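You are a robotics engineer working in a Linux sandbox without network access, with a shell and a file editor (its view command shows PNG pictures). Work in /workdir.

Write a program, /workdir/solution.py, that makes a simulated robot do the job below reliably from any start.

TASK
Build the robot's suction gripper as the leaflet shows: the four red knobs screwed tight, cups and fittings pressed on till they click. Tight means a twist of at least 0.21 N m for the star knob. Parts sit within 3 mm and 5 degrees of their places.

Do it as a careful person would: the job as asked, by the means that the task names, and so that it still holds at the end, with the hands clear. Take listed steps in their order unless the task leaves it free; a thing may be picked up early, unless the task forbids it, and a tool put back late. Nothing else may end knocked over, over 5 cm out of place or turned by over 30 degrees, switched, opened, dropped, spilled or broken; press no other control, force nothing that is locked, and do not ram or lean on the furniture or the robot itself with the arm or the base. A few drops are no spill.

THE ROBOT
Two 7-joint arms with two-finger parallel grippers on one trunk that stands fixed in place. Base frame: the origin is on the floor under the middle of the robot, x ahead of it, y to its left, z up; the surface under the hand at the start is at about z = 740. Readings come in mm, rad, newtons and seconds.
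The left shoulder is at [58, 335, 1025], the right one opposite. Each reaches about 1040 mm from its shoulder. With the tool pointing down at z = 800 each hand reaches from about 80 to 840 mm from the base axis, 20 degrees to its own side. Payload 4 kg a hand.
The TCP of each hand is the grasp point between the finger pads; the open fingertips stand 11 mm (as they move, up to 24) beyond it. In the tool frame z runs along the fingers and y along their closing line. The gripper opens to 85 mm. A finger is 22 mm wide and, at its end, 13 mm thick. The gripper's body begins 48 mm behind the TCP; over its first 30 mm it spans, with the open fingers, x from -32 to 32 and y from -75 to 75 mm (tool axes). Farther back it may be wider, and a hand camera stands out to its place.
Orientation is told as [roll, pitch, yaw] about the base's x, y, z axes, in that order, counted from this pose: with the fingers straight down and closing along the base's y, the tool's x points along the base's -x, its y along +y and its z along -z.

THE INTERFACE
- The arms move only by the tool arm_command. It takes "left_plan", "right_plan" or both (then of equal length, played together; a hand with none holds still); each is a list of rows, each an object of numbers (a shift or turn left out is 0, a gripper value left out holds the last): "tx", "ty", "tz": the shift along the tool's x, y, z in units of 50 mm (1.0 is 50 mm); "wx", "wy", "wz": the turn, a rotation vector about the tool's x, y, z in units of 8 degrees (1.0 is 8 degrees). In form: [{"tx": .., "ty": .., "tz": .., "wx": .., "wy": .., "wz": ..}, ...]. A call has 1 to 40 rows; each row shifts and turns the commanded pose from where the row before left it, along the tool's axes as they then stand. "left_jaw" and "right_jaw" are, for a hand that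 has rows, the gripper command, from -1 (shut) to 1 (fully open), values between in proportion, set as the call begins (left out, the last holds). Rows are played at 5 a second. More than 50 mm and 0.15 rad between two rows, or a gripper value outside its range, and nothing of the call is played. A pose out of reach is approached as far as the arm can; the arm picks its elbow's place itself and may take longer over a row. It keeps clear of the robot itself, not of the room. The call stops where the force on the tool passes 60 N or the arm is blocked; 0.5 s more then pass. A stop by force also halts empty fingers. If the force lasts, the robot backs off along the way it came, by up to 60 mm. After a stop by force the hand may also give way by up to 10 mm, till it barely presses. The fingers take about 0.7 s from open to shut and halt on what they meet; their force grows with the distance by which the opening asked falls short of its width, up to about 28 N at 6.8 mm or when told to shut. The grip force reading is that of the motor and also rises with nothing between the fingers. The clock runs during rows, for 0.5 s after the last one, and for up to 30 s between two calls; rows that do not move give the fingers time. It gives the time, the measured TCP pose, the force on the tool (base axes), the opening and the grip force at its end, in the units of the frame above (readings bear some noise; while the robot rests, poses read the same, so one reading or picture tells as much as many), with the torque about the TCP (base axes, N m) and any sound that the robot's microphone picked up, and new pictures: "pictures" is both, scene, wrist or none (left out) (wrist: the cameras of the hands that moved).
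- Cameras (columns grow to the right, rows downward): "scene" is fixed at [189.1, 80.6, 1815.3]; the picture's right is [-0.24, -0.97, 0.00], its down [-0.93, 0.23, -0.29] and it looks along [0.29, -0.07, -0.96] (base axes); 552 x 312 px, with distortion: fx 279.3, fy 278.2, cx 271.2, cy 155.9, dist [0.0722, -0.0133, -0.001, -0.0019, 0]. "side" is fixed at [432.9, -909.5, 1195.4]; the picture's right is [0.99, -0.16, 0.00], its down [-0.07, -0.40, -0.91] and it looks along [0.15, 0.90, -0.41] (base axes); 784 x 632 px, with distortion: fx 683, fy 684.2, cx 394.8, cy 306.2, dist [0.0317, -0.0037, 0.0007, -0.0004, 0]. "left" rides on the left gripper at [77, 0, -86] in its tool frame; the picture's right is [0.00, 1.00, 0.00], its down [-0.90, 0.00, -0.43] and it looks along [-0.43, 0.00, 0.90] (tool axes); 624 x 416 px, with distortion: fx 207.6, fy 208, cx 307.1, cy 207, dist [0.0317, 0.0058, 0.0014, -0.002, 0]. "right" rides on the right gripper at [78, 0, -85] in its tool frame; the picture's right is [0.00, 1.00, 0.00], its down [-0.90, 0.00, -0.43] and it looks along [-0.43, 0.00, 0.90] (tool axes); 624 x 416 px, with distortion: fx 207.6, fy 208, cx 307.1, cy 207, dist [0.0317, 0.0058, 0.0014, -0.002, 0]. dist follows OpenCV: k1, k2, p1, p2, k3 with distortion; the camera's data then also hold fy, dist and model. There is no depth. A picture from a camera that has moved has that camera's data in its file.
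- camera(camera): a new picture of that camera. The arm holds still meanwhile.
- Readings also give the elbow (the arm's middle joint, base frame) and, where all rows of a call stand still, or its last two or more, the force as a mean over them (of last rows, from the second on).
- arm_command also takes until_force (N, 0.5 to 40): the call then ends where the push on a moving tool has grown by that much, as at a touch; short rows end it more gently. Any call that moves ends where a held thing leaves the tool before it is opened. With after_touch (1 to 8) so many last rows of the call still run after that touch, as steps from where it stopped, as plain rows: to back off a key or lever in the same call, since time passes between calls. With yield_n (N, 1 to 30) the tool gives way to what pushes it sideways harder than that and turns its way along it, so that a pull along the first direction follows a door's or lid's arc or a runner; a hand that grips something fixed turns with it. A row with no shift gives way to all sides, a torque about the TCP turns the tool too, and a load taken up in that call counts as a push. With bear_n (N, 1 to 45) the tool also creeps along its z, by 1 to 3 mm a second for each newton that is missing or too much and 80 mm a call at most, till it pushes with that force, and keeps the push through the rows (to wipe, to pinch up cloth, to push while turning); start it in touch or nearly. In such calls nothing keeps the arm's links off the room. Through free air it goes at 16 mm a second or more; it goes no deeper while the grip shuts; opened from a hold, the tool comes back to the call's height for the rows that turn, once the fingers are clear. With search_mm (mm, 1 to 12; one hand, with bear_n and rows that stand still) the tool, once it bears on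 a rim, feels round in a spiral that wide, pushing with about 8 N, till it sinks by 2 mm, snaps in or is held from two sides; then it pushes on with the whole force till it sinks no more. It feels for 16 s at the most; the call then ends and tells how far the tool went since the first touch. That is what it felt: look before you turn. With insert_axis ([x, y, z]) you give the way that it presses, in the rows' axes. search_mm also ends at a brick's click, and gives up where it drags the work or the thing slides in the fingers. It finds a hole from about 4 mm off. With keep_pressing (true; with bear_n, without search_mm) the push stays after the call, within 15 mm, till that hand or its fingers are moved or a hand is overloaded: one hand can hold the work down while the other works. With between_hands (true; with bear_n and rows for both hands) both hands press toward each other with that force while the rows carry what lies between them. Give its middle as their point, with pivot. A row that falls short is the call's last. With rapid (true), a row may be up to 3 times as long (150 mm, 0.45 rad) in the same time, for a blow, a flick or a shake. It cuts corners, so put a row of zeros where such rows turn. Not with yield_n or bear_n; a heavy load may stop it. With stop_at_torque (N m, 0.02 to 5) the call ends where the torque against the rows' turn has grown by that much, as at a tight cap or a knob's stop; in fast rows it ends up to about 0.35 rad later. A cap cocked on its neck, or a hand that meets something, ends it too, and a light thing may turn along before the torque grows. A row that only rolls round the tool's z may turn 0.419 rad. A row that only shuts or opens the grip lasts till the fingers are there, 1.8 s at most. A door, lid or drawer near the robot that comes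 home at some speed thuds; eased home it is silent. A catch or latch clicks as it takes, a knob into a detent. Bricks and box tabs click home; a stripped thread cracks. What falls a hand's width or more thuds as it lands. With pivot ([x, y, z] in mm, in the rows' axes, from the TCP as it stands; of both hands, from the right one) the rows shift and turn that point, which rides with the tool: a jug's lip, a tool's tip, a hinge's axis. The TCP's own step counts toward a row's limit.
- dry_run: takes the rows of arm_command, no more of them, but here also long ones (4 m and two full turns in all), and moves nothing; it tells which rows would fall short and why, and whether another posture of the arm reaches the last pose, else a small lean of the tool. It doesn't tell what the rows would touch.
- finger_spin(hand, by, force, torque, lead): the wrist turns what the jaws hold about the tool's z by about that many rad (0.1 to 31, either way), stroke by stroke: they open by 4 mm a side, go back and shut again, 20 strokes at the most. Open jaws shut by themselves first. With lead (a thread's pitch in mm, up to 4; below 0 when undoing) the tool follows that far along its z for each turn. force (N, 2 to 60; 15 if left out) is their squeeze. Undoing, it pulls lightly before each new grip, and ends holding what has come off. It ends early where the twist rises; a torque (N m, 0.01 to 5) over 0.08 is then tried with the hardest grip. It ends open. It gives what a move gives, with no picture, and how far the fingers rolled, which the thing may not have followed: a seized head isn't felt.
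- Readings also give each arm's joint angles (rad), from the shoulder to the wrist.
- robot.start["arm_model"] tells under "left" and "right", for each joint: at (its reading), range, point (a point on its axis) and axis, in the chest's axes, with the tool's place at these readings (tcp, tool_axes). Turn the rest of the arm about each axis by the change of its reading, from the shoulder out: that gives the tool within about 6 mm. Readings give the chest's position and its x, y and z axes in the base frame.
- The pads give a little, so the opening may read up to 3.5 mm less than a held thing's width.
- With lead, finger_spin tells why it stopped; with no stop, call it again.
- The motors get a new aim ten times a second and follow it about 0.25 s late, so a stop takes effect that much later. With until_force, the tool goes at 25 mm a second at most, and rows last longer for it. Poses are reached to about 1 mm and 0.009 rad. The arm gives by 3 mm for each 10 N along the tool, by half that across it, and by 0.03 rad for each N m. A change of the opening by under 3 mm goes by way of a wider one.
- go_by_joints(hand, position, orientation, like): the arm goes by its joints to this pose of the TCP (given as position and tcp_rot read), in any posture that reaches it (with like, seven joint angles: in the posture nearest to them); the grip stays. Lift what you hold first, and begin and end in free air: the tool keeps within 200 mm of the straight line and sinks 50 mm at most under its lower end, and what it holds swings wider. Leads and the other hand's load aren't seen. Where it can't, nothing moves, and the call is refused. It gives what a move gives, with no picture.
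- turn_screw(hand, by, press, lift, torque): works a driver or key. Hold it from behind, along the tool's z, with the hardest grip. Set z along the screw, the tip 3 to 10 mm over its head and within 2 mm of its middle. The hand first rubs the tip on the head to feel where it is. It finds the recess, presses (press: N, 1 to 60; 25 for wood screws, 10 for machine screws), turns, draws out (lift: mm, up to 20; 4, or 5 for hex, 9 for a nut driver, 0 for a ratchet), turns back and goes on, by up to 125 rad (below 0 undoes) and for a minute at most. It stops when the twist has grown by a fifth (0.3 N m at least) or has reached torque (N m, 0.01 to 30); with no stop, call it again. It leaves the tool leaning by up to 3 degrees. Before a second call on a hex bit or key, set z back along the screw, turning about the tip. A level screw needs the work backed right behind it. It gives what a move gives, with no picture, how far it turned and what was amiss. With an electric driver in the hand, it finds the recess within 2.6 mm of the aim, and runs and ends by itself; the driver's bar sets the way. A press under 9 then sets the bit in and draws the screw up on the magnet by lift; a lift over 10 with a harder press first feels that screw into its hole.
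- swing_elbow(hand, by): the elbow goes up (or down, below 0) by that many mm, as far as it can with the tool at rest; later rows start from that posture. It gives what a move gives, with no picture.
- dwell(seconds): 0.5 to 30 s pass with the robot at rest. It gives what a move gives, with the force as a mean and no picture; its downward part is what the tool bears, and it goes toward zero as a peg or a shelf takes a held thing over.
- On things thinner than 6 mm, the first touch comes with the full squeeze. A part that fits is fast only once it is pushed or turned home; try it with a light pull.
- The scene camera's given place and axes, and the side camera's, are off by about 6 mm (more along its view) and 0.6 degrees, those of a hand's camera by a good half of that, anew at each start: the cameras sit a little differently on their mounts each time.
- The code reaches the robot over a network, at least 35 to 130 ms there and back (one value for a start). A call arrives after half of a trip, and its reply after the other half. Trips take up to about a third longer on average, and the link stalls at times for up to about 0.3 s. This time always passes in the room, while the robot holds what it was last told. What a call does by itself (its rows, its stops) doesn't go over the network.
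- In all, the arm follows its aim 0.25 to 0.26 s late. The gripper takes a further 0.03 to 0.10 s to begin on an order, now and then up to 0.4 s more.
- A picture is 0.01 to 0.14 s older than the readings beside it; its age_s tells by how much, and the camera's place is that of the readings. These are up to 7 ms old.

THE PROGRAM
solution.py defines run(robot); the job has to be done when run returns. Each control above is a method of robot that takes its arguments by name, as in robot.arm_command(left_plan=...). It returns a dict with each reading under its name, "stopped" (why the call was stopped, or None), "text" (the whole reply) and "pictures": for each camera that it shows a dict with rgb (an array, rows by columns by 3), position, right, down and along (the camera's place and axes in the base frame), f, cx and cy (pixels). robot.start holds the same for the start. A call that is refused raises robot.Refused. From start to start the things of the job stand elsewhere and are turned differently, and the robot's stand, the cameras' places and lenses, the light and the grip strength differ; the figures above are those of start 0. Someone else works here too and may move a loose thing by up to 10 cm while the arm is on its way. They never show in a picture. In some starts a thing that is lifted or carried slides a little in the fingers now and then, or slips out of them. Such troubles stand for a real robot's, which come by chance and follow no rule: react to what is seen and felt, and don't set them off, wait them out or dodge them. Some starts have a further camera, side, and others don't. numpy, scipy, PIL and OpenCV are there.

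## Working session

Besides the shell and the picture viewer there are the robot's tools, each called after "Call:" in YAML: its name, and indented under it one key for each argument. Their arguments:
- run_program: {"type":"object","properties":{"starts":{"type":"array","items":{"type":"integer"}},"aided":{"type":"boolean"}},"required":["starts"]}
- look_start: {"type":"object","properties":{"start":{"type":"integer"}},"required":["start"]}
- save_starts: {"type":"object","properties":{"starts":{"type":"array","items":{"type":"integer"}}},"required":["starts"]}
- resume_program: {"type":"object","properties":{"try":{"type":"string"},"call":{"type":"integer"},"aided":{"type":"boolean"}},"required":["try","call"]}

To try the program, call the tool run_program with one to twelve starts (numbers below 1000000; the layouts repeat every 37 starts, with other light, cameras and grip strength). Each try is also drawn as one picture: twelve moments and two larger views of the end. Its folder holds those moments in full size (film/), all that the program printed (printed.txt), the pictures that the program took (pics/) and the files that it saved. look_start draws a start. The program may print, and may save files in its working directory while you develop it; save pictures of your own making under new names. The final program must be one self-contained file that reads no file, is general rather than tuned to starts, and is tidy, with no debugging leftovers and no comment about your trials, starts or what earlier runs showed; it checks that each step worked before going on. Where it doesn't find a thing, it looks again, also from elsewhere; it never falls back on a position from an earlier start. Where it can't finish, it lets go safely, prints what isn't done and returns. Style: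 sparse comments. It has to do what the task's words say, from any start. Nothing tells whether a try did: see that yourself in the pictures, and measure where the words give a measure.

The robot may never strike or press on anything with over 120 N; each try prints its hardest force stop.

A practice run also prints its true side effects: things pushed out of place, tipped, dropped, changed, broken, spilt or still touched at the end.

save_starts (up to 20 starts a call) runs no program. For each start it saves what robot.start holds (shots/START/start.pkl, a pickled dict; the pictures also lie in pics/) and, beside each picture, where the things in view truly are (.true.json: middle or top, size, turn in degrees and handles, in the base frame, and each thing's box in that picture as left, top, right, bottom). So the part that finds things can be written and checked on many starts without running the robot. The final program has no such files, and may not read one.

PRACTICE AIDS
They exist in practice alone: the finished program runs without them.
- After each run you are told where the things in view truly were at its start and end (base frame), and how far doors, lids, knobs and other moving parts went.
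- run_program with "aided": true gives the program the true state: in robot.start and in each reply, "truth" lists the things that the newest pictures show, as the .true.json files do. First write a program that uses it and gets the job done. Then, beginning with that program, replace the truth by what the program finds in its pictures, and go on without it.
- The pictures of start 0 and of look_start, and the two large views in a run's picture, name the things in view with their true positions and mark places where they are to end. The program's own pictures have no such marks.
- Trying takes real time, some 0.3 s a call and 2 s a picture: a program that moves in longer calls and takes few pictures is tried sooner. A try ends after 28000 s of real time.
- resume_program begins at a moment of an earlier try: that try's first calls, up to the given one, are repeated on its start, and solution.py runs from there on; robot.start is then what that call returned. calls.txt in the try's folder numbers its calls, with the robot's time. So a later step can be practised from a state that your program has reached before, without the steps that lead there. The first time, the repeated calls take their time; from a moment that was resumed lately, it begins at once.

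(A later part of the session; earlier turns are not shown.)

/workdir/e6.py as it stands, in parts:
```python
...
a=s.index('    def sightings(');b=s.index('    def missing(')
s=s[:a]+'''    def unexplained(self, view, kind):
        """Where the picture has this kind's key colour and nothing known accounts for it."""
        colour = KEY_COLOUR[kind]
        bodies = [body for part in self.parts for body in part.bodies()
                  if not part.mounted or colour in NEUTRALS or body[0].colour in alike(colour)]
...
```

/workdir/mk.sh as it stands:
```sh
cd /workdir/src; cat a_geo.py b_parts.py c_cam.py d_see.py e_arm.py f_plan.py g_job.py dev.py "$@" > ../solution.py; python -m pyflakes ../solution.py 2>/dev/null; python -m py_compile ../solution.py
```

```bash
cd /workdir; cat src/e_arm.py src/dev.py; cat lg.sh seg.sh; sed -n 1,200p q27.py
```

```text
# ---------------------------------------------------------------- arms

class Link:
    """Calls to the robot; keeps the last readings and counts the parts heard to snap in and to pop out."""

    def __init__(self, robot):
        self.robot, self.state = robot, robot.start
        self.snaps = self.pops = 0

    def call(self, control, **arguments):
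        try:
            reply = getattr(self.robot, control)(**arguments)
        except self.robot.Refused as refusal:
            raise Trouble(f"{control} was refused: {refusal}")
        if "left_position" in reply:
            self.state = reply
        heard = " ".join(line for line in reply["text"].splitlines() if line.startswith("heard"))
        self.snaps += heard.count("snap") + heard.count("click")
        self.pops += heard.count("pop")
        return reply


class Arm:
    REACH = 726.0

    def __init__(self, link, name):
        self.link, self.name = link, name
        self.side = 1 if name == "left" else -1
        model = link.state["arm_model"][name]
        chest = frame(link.state["chest position"], np.array(link.state["chest axes"]).T)
        self.shoulder = apply(chest, model["point"][1])
        self.wrist_length = length(np.subtract(model["point"][5], model["tcp"]))
        self.aim = self.pose
        self.given_mount = self.mount = inverse(self.pose) @ View(link.state["pictures"][name]).given
        self.parked, self.lens = False, None

    def read(self, what):
        return np.array(self.link.state[f"{self.name}_{what}"], float)

    @property
    def pose(self):
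        return frame(self.read("position"), Rotation.from_euler("xyz", self.read("tcp_rot")).as_matrix() @ TOOL_DOWN)

    @property
    def opening(self):
        return float(self.read("grip_width"))

    def spare_reach(self, poses):
        wrist = poses[..., :3, 3] - poses[..., :3, 2] * self.wrist_length
        distance = length(wrist - self.shoulder)
        return np.minimum(self.REACH - distance, distance - 272)

    def easy_yaw(self, position):
        """The yaw at which the last joint is in the middle of its range."""
        return bearing(position - self.shoulder) + self.side * 3.0

    def twist(self, poses):
        return wrap(yaw_of(poses) - self.easy_yaw(poses[..., :3, 3]))

    def within_reach(self, pose):
        """The pose, moved towards the shoulder or away from it until it can be reached."""
        out = apply(pose, -UP * self.wrist_length) - self.shoulder
        step = heading(bearing(out)) * (10 if length(out) < 500 else -10)
        for _ in range(80):
            if self.spare_reach(pose) > 0:
                break
            pose = shifted(pose, step)
        return pose

    def path(self, goals, step=40, swing=0.13, first=None):
        """Poses from the present aim through the goals; the yaw goes the way round that the wrist allows."""
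        poses = [self.aim if first is None else first]
        joint = -self.side * self.read("joint angles")[6] if first is None else 0
        twist = joint + wrap(self.twist(poses[0]) - joint)
        for goal in goals:
            start = poses[-1]
            (yaw0, lean0), (yaw1, lean1) = yaw_and_lean(start[:3, :3]), yaw_and_lean(goal[:3, :3])
            way = goal[:3, 3] - start[:3, 3]
            drift = wrap(self.easy_yaw(goal[:3, 3]) - self.easy_yaw(start[:3, 3]))
            spin = wrap(yaw1 - yaw0)
            if abs(spin) > 0.3 or length(way) > 150:
                spin = self.twist(goal) - twist + drift
            twist += spin - drift
            count = int(max(length(way) / step, (abs(spin) + length(lean1 - lean0)) / swing) + 0.999) or 1
            poses += [frame(start[:3, 3] + way * f, tool_axes(yaw0 + spin * f, lean0 + (lean1 - lean0) * f))
                      for f in np.arange(1, count + 1) / count]
            if goal is not goals[-1] and 15 < step < 50:
                poses.append(poses[-1])
        return poses

    @staticmethod
    def rows(poses):
        steps = [inverse(a) @ b for a, b in zip(poses, poses[1:])]
        return [dict(zip(("tx", "ty", "tz", "wx", "wy", "wz"),
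                         map(float, (*s[:3, 3] / 50, *np.degrees(turn_vector(s[:3, :3])) / 8)))) for s in steps]

    def can_follow(self, goals):
        for coarse in (1, 2, 4, 8):
            rows = self.rows(self.path(goals, 120 * coarse, 0.35 * coarse))
            if len(rows) <= 40:
                break
        try:
            return "every row is in reach" in self.link.call("dry_run", **{f"{self.name}_plan": rows})["text"]
        except Trouble:
            return False

    def play(self, rows, opening=None, **options):
        self.parked = False
        if opening is not None:
            options[f"{self.name}_jaw"] = float(np.clip(opening / 42.5 - 1, -1, 1))
        return self.link.call("arm_command", **{f"{self.name}_plan": rows}, **options)

    def move(self, *goals, step=40, opening=None, **options):
        """Goes through the goals; tells whether it got to the last one."""
        poses = self.path(goals, step)
        for first in range(0, len(poses) - 1, 40):
            stretch = poses[first:first + 41]
            reply = self.play(self.rows(stretch), opening, **options)
            if reply["stopped"] and "as was asked" in reply["stopped"]:
                origin, way = stretch[-2][:3, 3], stretch[-1][:3, 3] - stretch[-2][:3, 3]
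                way /= length(way) + 1e-9
                self.aim = frame(origin + way * (way @ (self.pose[:3, 3] - origin)), stretch[-1][:3, :3])
                return False
            if reply["stopped"] or length(self.pose[:3, 3] - stretch[-1][:3, 3]) > 25 or "as far as" in reply["text"]:
                self.aim = self.pose
                return False
            self.aim = stretch[-1]
        return True

    def set_jaws(self, opening):
        self.play([{}], opening)
        return self.opening

    def look(self):
        reply = self.play([{}, {}], pictures="wrist")
        self.aim = self.pose
        return View(reply["pictures"][self.name], self)

    def rest_pose(self):
        spot = np.array([*self.shoulder[:2], TABLE + 350]) + heading(self.side * 0.75) * 440
        return frame(spot, tool_axes(self.easy_yaw(spot) - self.side))

    def unwind(self):
        """Near the rest pose, brings joints that have wandered far back to a plain posture."""
        joints = self.read("joint angles")
        at_rest = length(self.pose[:3, 3] - self.rest_pose()[:3, 3]) < 130 and self.pose[2, 3] > TABLE + 300
        if at_rest and (abs(joints[[0, 2, 4]]).max() > 1.9 or joints[[1, 5]].min() < 0):
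            self.link.call("go_by_joints", hand=self.name, position=self.read("position").tolist(),
                           orientation=self.read("tcp_rot").tolist(),
                           like=[self.side * 0.75, 0.4, 0, 1.4, 0, 1.4, self.side])
            self.aim = self.pose

    def shift(self, way, force=6, step=10):
        """Moves straight until the tool meets something; tells whether it went all the way."""
        return self.move(shifted(self.aim, way), step=step, until_force=force)

    def bear(self, rows, **options):
        reply = self.play(rows, **options)
        self.aim = self.pose
        return reply


# ---- development wrapper
import pickle, time
np.set_printoptions(suppress=True, precision=2, linewidth=200)
_look, _n = Arm.look, [0]
def _save(self, *a, **k):
    v = _look(self, *a, **k)
    pickle.dump(dict(pic=self.link.state['pictures'][self.name], tool=v.tool, opening=v.opening, arm=self.name, mount=self.mount,
                     given=self.given_mount, truth=self.link.state.get('truth')), open(f'v{_n[0]:03d}.pkl', 'wb'))
    _n[0] += 1
    return v
Arm.look = _save
_call = Link.call
LIMIT = [2600]
_log = open('log.txt', 'w')
def _logged(self, control, **a):
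    try: r = _call(self, control, **a)
    except Trouble as t:
        debug('PRINT REFUSED', str(t)[:200]); raise
    if r.get('time', 0) > LIMIT[0]: raise SystemError('time limit')
    h = a.get('hand') or ('left' if 'left_plan' in a else 'right')
    opts = {k: (round(v, 2) if isinstance(v, float) else v) for k, v in a.items() if not k.endswith('plan')}
    if 'left_position' in r:
        _log.write(f"{r['time']} {control[:6]} {h[0]} n{len(a.get(h + '_plan', []))} {opts} p{r[h + '_position']} r{r[h + '_tcp_rot']} F{r[h + '_contact_force']} Tz{r[h + '_torque'][2]} w{r[h + '_grip_width']} j{np.round(r[h + '_joint angles'], 1).tolist()} v{_n[0]}\n")
    for l in r['text'].split('\n'):
        if not l.startswith(('left_', 'right_', 'time', 'chest')) and 'joints allow a turn' not in l and l.strip(): _log.write('    | ' + l[:260] + '\n')
    _log.flush()
    return r
Link.call = _logged

_job = [None]
def debug(*a):
    t = _job[0].link.state['time'] if _job[0] else 0
    line = '%.0f ' % t + ' '.join(str(x) for x in a)
    _log.write('#### ' + line + '\n'); _log.flush()
_print = print
def print(*a):
    _print(*a); debug('PRINT', *a)
_init = Job.__init__
def _init2(self, robot):
    _init(self, robot); _job[0] = self
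Job.__init__ = _init2
_pick = Job.pick
def _pick2(self, plan):
    debug('pick', plan.part.kind, plan.arm.name, 'cost %.1f' % plan.cost, 'lean %.0f' % np.degrees(lean_of(plan.part.pose @ plan.hold)), plan.way_out)
    _pick(self, plan)
Job.pick = _pick2
_chk = Job.check_hold
def _chk2(self):
    h = self.held.hold
    r = _chk(self)
    T = [t for t in (self.link.state.get('truth') or []) if self.held.part.kind in t['name']]
    if T:
        p = self.held.part; top = SKINS[p.kind][:, 2].max()
        m = apply(self.held.arm.pose @ inverse(h), UP * top / 2)
        t = min(T, key=lambda t: length(np.array(t['centre']) - m))
        debug('truth-in-hand (tool axes)', (np.array(t['centre']) - m) @ self.held.arm.pose[:3, :3])
    return r
Job.check_hold = _chk2
_run = run
def run(robot):
    t0 = time.time()
    try:
        _run(robot)
    except Exception:
        import traceback; e = traceback.format_exc(); print(e[-60:] if 'SystemError' in e else e[-1200:])
    j = _job[0]
    if j.world: pickle.dump(j.world.hub, open('hub.pkl', 'wb')); pickle.dump({a.name: a.mount for a in j.arms}, open('mounts.pkl', 'wb'))
    print('real %.0f sim %.0f cpu %.0f' % (time.time() - t0, j.link.state['time'], time.process_time()))
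# lg.sh run t0 [n]
grep '^####' runs/$1/log.txt | awk -v a=$2 '$2>=a' | grep -v 'truth-in\|in-hand\|slid [a-z]* [-0-9]\|confirm' | cut -c6- | sed -E 's/\[array.*//; s/(\.[0-9])[0-9]+/\1/g; s/  +/ /g; s/PRINT //; s/; trying again//; s/\[0\. 0\. 0\.\]//; s/step [a-z]+ /> /; s/\[ /[/g; s/ \]/]/g; s/the //' | cut -c1-110 | head -${3:-30}
# seg.sh run t0 t1 [width]
awk -v a=$2 -v b=$3 '$1=="####"{if($2>=a&&$2<=b)print;p=0;next} /^    \|/{if(p)print;next} $1>=a&&$1<=b{p=1;print;next}{p=0}' runs/$1/log.txt | grep -v 'every row' | sed -E 's/ arm_co//; s/; the commanded pose.*//; s/the force on the tool changed by as much as was asked/TOUCH/; s/\(left hand\)|\(right hand\)//; s/, /,/g; s/ j\[[^]]*\]//' | cut -c1-${4:-170}
# q27.py run vN vN ... : show saved views side by side with true parts overlaid
from q7 import *
r=sys.argv[1];V,w=setup(r);out=[]
for a in sys.argv[2:]:
    i=int(a[1:]) if a[0]=='v' else vat(r,float(a));v=V[i];im=cv2.resize(v.rgb[:,:,::-1],None,fx=1,fy=1)
    for p in true_parts(r,i):
        if v.shows(p.middle):
            c=v.project(p.middle);cv2.circle(im,tuple(c.astype(int)),2,(0,255,0),-1)
    cv2.putText(im,str(i),(5,20),0,.7,(0,0,255),2);out.append(im)
while len(out)%2: out.append(out[0]*0)
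cv2.imwrite('v/a.png',np.vstack([np.hstack(out[k:k+2]) for k in range(0,len(out),2)]))
```

```bash
cd /workdir; ls runs/040_start294/pics/*.png | sed 's/.*\///' | sort -n | tr '\n' ' '; echo; sed -n 930,1144p runs/040_start294/calls.txt | awk '{printf "%s:%s%s ", $1,$2,($4=="arm_command"?"":"["$4"]")}'
```

```text
000_left.png 000_right.png 000_scene.png 000_side.png 008_left.png 011_left.png 013_left.png 016_left.png 018_left.png 024_right.png 027_right.png 030_right.png 033_right.png 035_right.png 038_right.png 040_right.png 043_right.png 047_left.png 049_left.png 052_left.png 056_left.png 061_left.png 067_right.png 071_right.png 074_right.png 077_right.png 081_right.png 086_right.png 091_right.png 095_right.png 102_right.png 107_right.png 111_right.png 116_right.png 122_right.png 129_left.png 134_left.png 137_left.png 144_right.png 148_right.png 153_right.png 163_right.png 169_right.png 174_right.png 177_right.png 184_left.png 188_left.png 192_left.png 202_left.png 209_left.png 213_left.png 216_left.png 223_right.png 227_right.png 231_right.png 238_right.png 242_right.png 245_right.png 249_right.png 254_right.png 263_left.png 267_left.png 270_left.png 276_right.png 281_right.png 285_right.png 291_right.png 297_left.png 302_left.png 306_left.png 315_left.png 330_right.png 334_right.png 343_right.png 346_right.png 349_right.png 356_left.png 360_left.png 364_left.png 370_left.png 375_left.png 378_left.png 381_left.png 384_left.png 387_left.png 392_left.png 396_left.png 400_left.png 406_left.png 410_left.png 414_left.png 418_left.png 422_left.png 426_left.png 433_left.png 437_left.png 440_left.png 446_right.png 450_right.png 459_right.png 462_right.png 465_right.png 469_right.png 473_right.png 477_right.png 487_right.png 501_left.png 505_left.png 509_left.png 513_left.png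 519_left.png 523_left.png 526_left.png 530_left.png 534_left.png 539_left.png 551_left.png 563_left.png 568_left.png 572_left.png 575_left.png 581_left.png 585_left.png 588_left.png 592_left.png 597_left.png 601_left.png 610_left.png 622_left.png 626_left.png 630_left.png 662_left.png 668_right.png 672_right.png 676_right.png 707_right.png 711_right.png 715_right.png 719_right.png 749_right.png 756_left.png 760_left.png 764_left.png 794_left.png 801_right.png 805_right.png 809_right.png 818_right.png 822_right.png 826_right.png 830_right.png 840_right.png 844_right.png 848_right.png 852_right.png 861_right.png 866_right.png 870_right.png 874_right.png 883_right.png 887_right.png 891_right.png 895_right.png 904_right.png 908_right.png 912_right.png 920_right.png 923_right.png 927_right.png 933_left.png 943_right.png 946_right.png 952_left.png 960_left.png 963_left.png 967_left.png 978_right.png 981_right.png 987_left.png 995_left.png 998_left.png 1002_left.png 1012_right.png 1015_right.png 1021_left.png 1029_left.png 1033_left.png 1039_right.png 1049_right.png 1052_right.png 1056_right.png 1064_right.png 1067_right.png 1071_right.png 1081_right.png 1084_right.png 1091_left.png 1095_left.png 1099_left.png 1105_left.png 1109_left.png 1112_left.png 1118_right.png 1122_right.png 1126_right.png 1132_right.png 1136_right.png 1139_right.png 1143_right.png 1147_right.png 1151_right.png 1162_right.png 1166_right.png 1170_right.png 1174_right.png 1189_right.png 1193_right.png 1197_right.png 1201_right.png 1210_right.png 
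930:1973.1 931:1973.7[dry_run] 932:1977.7 933:1978.7 934:1981.2[dry_run] 935:1985.2 936:1986.0 937:1987.0 938:1988.1 939:1990.7 940:1992.5 941:1993.5 942:1996.3 943:1996.4[dry_run] 944:2002.1 945:2002.4[dry_run] 946:2006.2 947:2007.2 948:2007.7[dry_run] 949:2009.6 950:2010.7 951:2013.1[dry_run] 952:2017.3 953:2017.4[dry_run] 954:2023.0 955:2024.6 956:2025.6 957:2026.7 958:2029.3 959:2031.1 960:2032.5 961:2035.3 962:2035.7[dry_run] 963:2037.1 964:2038.1 965:2038.6[dry_run] 966:2043.0 967:2044.0 968:2046.5[dry_run] 969:2052.1 970:2052.2[dry_run] 971:2056.7 972:2057.5 973:2058.5 974:2059.6 975:2062.2 976:2063.9 977:2065.1 978:2068.0 979:2068.1[dry_run] 980:2071.5 981:2071.8[dry_run] 982:2075.8 983:2077.5 984:2078.0[dry_run] 985:2080.8 986:2081.8 987:2084.3[dry_run] 988:2090.1 989:2090.9 990:2091.9 991:2093.0 992:2095.8 993:2097.5 994:2098.9 995:2101.8 996:2102.1[dry_run] 997:2103.9 998:2104.9 999:2105.5[dry_run] 1000:2111.7 1001:2112.7 1002:2115.1[dry_run] 1003:2117.5 1004:2118.5 1005:2119.5 1006:2120.5 1007:2122.8 1008:2123.6 1009:2126.4 1010:2126.5[dry_run] 1011:2130.3 1012:2130.6[dry_run] 1013:2133.8 1014:2134.8 1015:2135.9 1016:2136.4[dry_run] 1017:2139.0 1018:2140.0 1019:2142.4[dry_run] 1020:2146.7 1021:2146.8[dry_run] 1022:2152.4 1023:2154.4 1024:2155.4 1025:2156.5 1026:2159.1 1027:2160.7 1028:2161.7 1029:2164.0 1030:2164.3[dry_run] 1031:2167.7 1032:2168.9 1033:2170.4 1034:2172.2 1035:2173.9 1036:2175.7 1037:2176.6 1038:2177.6 1039:2178.0[dry_run] 1040:2180.2 1041:2181.3 1042:2182.3 1043:2182.7[dry_run] 1044:2187.5 1045:2188.5 1046:2190.7[dry_run] 1047:2195.9 1048:2196.1[dry_run] 1049:2204.1 1050:2205.1 1051:2206.1 1052:2208.0 1053:2210.6 1054:2212.1 1055:2213.1 1056:2214.7 1057:2214.9[dry_run] 1058:2219.1 1059:2220.1 1060:2221.7 1061:2223.4 1062:2224.4 1063:2226.2 1064:2227.0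 1065:2228.1 1066:2228.5[dry_run] 1067:2233.1 1068:2234.1 1069:2235.1 1070:2235.6[dry_run] 1071:2239.7 1072:2240.7 1073:2242.7[dry_run] 1074:2246.9 1075:2248.1 1076:2249.1 1077:2250.4 1078:2253.0 1079:2254.2 1080:2255.2 1081:2256.9 1082:2257.0[dry_run] 1083:2261.8 1084:2262.8 1085:2264.3 1086:2265.1 1087:2265.9 1088:2266.7 1089:2268.1 1090:2270.7 1091:2271.7 1092:2273.5 1093:2274.3 1094:2275.3 1095:2275.7[dry_run] 1096:2279.5 1097:2280.5 1098:2281.6 1099:2282.8 1100:2285.6 1101:2286.6 1102:2287.6 1103:2289.2 1104:2289.3[dry_run] 1105:2291.9 1106:2292.9 1107:2294.2 1108:2295.0 1109:2295.8 1110:2296.6 1111:2297.8 1112:2298.9 1113:2300.9 1114:2301.7 1115:2302.5 1116:2304.6 1117:2305.9 1118:2307.1 1119:2308.9 1120:2309.7 1121:2310.7 1122:2311.0[dry_run] 1123:2314.1 1124:2315.4 1125:2316.4 1126:2317.5 1127:2320.1 1128:2321.1 1129:2322.1 1130:2323.7 1131:2324.0[dry_run] 1132:2328.4 1133:2329.4 1134:2330.6 1135:2331.5 1136:2332.3 1137:2333.1 1138:2335.2 1139:2336.2 1140:2338.0 1141:2338.8 1142:2339.8 1143:2340.2[dry_run] 1144:2343.7 
```

```bash
cd /workdir; mkdir -p v; cat > mont.py <<'E'
import sys,cv2,glob,numpy as np
r=sys.argv[1]; cols=int(sys.argv[2]); sc=float(sys.argv[3]); out=[]
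for n in sys.argv[4:]:
    f=glob.glob(f'runs/{r}/pics/{int(n):03d}_*.png')[0]; im=cv2.imread(f); im=cv2.resize(im,None,fx=sc,fy=sc,interpolation=cv2.INTER_AREA)
    cv2.putText(im,f.split('/')[-1][:-4],(5,20),0,.6,(0,0,255),2); out.append(im)
while len(out)%cols: out.append(out[0]*0)
cv2.imwrite('v/a.png',np.vstack([np.hstack(out[k:k+cols]) for k in range(0,len(out),cols)]))
E
python mont.py 040_start294 3 0.8 927 933 943 946 952 960 963 967 978 981 987 995
```

```text
(no output)
```

View /workdir/v/a.png

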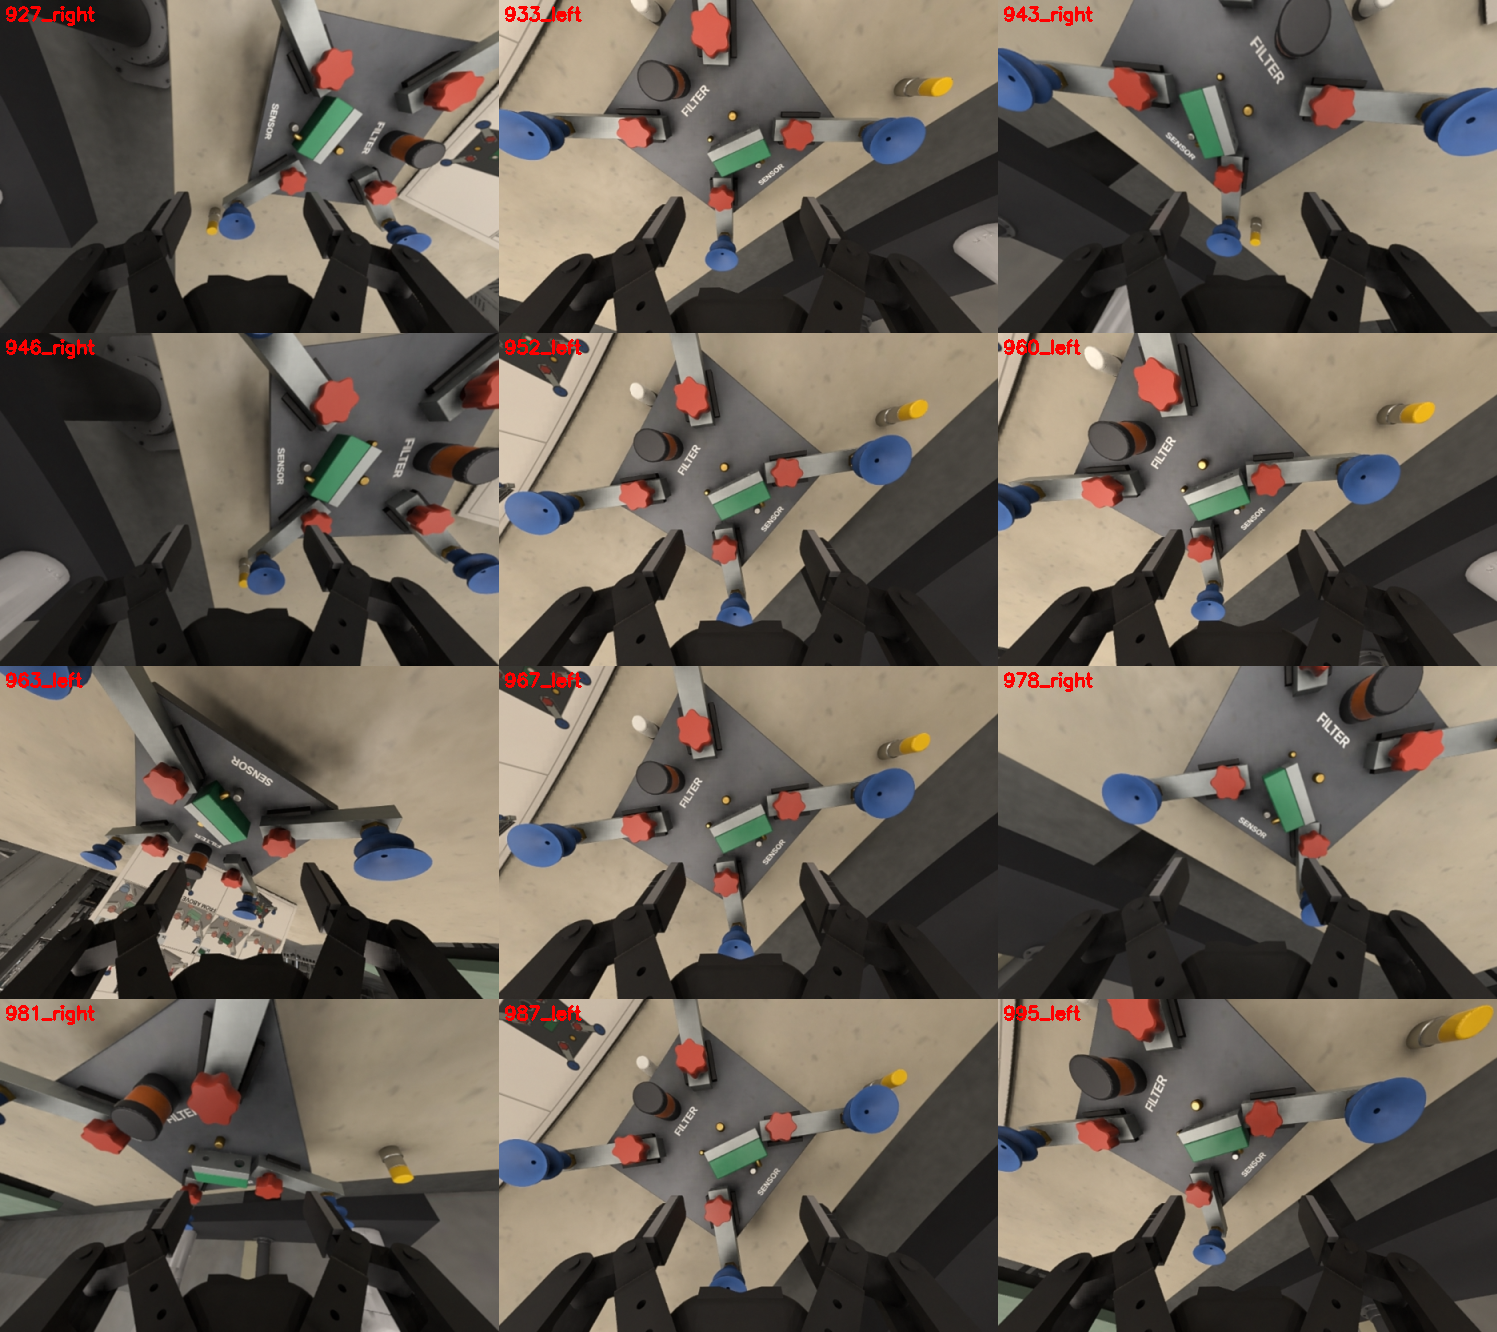

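```bash
cd /workdir; awk '{printf "%s:%s%s ", $1,$2,($4=="arm_command"?"":($4=="dry_run"?"d":"["$4"]"))}' runs/040_start292/calls.txt | tr ' ' '\n' | awk -F: '{ if ($2 ~ /d$/) {n++} else { if (n>6) printf "<%d dry> ", n; n=0; if ($1<640) printf "%s ", $0 } }' | cut -c1-2600; echo; ls runs/040_start292/pics/*.png | sed 's/.*\///;s/.png//' | sort -n | tr '\n' ' ' | cut -c1-900
```

```text
1:5.4 2:11.9 3:16.5 4:18.6 5:19.6 6:23.8 7:24.7 8:27.7 9:28.6 10:31.8 11:32.8 12:35.9 13:36.9 14:44.0 15:45.0 16:47.1 17:48.1 18:50.3 19:51.2 20:57.2 21:58.2 22:60.1 23:61.1 24:62.7 25:63.6 27:79.9 28:80.9 30:83.0 31:84.2 32:85.2 34:91.1 35:92.3 36:93.2 38:95.5 39:96.5 41:104.4 42:105.3 44:113.8 45:114.8 47:119.8 48:120.9 49:121.9 50:122.9 51:125.7 52:127.0 53:128.0 54:129.5 56:137.3 57:138.3 58:139.8 59:141.7 60:142.8 61:144.6 62:145.3 63:146.3 65:154.8 66:156.0 67:156.9 68:158.1 69:160.7 70:161.8 71:162.8 72:164.3 74:165.5 75:166.5 76:168.2 77:170.0 78:171.0 79:172.7 80:173.5 81:174.4 83:178.2 84:179.1 85:180.1 86:181.3 87:183.9 88:185.0 89:186.0 90:186.9 91:188.3 92:189.6 94:192.9 95:193.9 96:195.2 97:197.0 98:198.0 99:199.8 100:200.7 101:201.6 <19 dry> 121:207.7 122:208.9 123:209.8 124:210.9 125:213.5 126:214.6 127:215.6 128:217.1 <73 dry> 202:227.6 203:228.5 204:230.1 205:231.9 206:232.8 207:234.7 208:235.4 209:236.4 211:240.9 212:243.9 213:246.9 215:251.5 216:252.8 217:253.8 <55 dry> 273:258.4 274:259.4 <46 dry> 321:266.5 322:269.5 323:272.4 325:277.7 326:279.4 <46 dry> 373:284.5 374:285.6 <46 dry> 421:292.9 422:309.2[go_by_joints] 424:314.0 425:315.8 427:322.9 428:323.9 430:334.4 431:335.6 432:336.6 433:338.1 434:340.6 435:341.6 436:342.5 437:344.1 439:351.1 440:352.0 441:353.5 442:355.3 443:356.2 444:358.0 445:358.8 446:359.7 448:362.7 449:364.1 450:365.0 452:369.7 453:370.6 455:383.4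 456:384.6 457:385.5 458:386.8 459:389.3 460:390.5 461:391.4 462:393.0 464:399.3 465:400.3 466:402.1 467:402.8 468:403.6 469:404.3 470:407.1 471:408.1 472:409.9 473:410.6 474:411.6 476:412.9 477:414.0 478:414.8 479:415.5 480:418.4 481:419.4 482:420.2 484:423.2 485:424.4 486:425.3 487:426.6 488:429.2 489:430.4 490:431.3 491:432.9 493:439.0 494:440.0 495:441.2 496:442.0 497:442.8 498:443.5 499:446.1 500:447.5 501:449.3 502:450.0 503:451.0 505:452.6 506:453.8 507:454.5 508:455.3 509:458.1 510:459.2 511:459.9 513:464.1 514:465.3 515:466.3 516:467.6 517:470.1 518:471.3 519:472.2 520:474.6 522:481.7 523:482.6 525:486.0 526:486.9 527:488.5 528:489.8 529:490.8 530:492.6 531:493.3 532:494.3 534:496.2 535:497.4 536:498.4 538:502.3 539:503.2 541:514.4 542:515.5 543:516.5 544:517.7 545:520.2 546:521.4 547:522.3 548:523.9 550:528.9 551:529.8 552:531.1 553:531.9 554:532.7 555:533.5 556:534.7 557:539.2 558:540.0 559:541.2 560:542.2 561:543.9 562:544.7 563:545.6 565:547.1 566:548.3 567:549.1 568:549.8 569:552.4 570:553.4 571:554.2 573:559.3 574:560.4 575:561.5 576:562.6 577:566.0 578:567.1 579:568.1 580:570.1 582:578.9 583:579.9 584:580.8 585:582.0 586:582.8 587:583.6 588:584.3 589:

000_left 000_right 000_scene 000_side 008_right 011_right 013_right 016_right 018_right 022_right 024_right 027_right 030_right 032_right 035_right 039_right 044_right 049_right 052_right 057_right 061_right 066_right 071_right 076_right 083_right 088_right 092_right 097_right 104_right 108_right 113_right 119_right 126_right 149_right 153_right 230_right 237_right 247_right 304_right 359_right 407_right 460_right 463_right 468_right 472_right 477_right 483_right 487_right 491_right 495_right 500_right 504_right 514_right 526_right 530_right 535_right 544_right 557_right 561_right 565_right 569_right 575_right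 579_right 582_right 587_right 591_right 595_right 608_right 620_right 624_right 630_right 639_right 652_right 656_right 660_right 692_right 697_right 701_right 705_right 737_right 741_right 745_right 749_right 780_right 785_right 789_right 793_right 824_right 828_right 832_right 83
```

View /workdir/runs/040_start292/film.png

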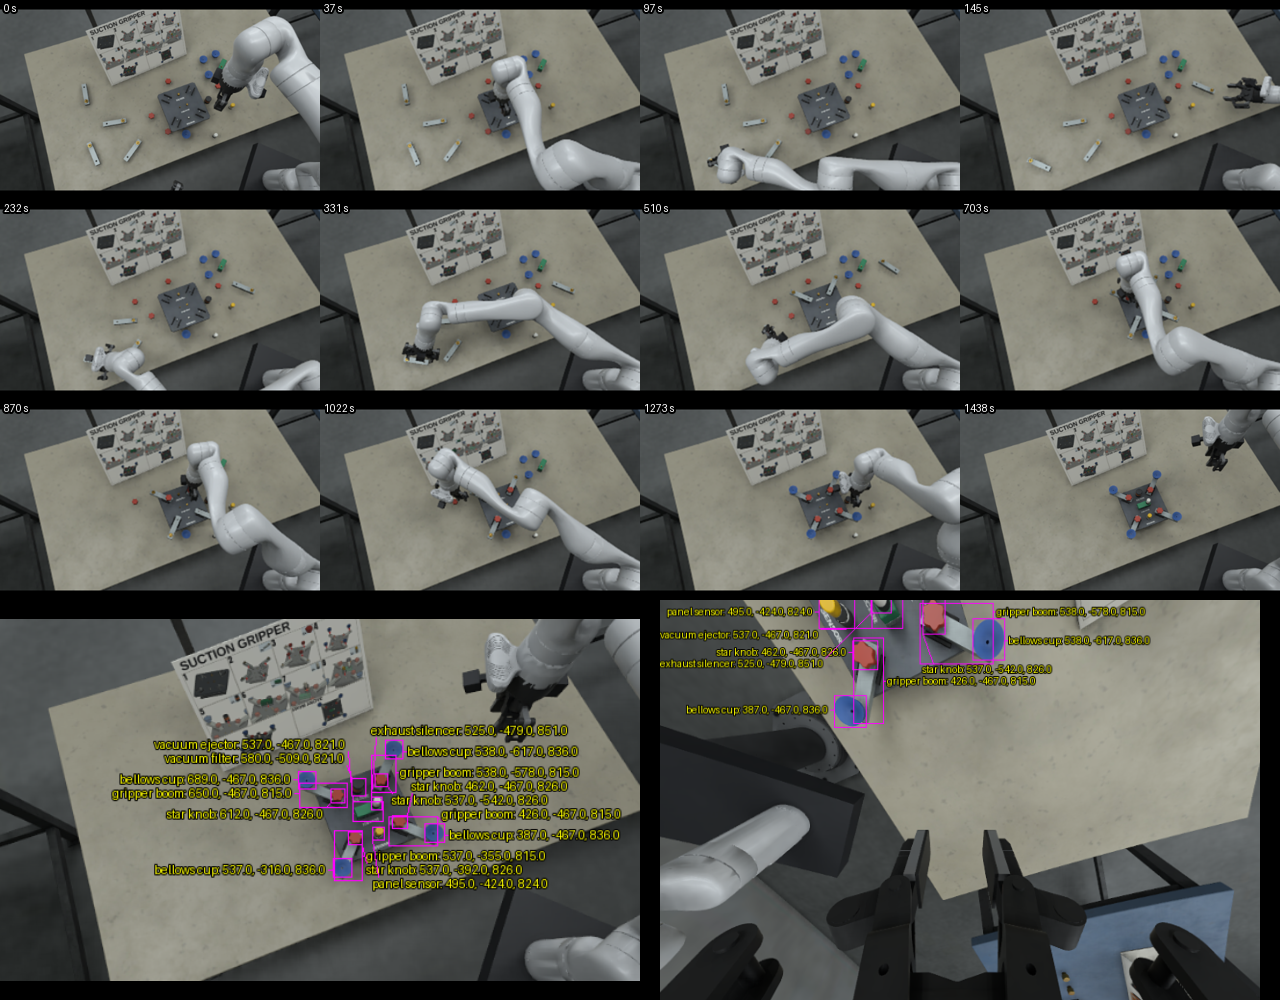

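```bash
cd /workdir; sed -i 's/LIMIT = \[2600\]/LIMIT = [3400]/' src/dev.py; sh mk.sh; wc -l solution.py
```

```text
2138 solution.py
```

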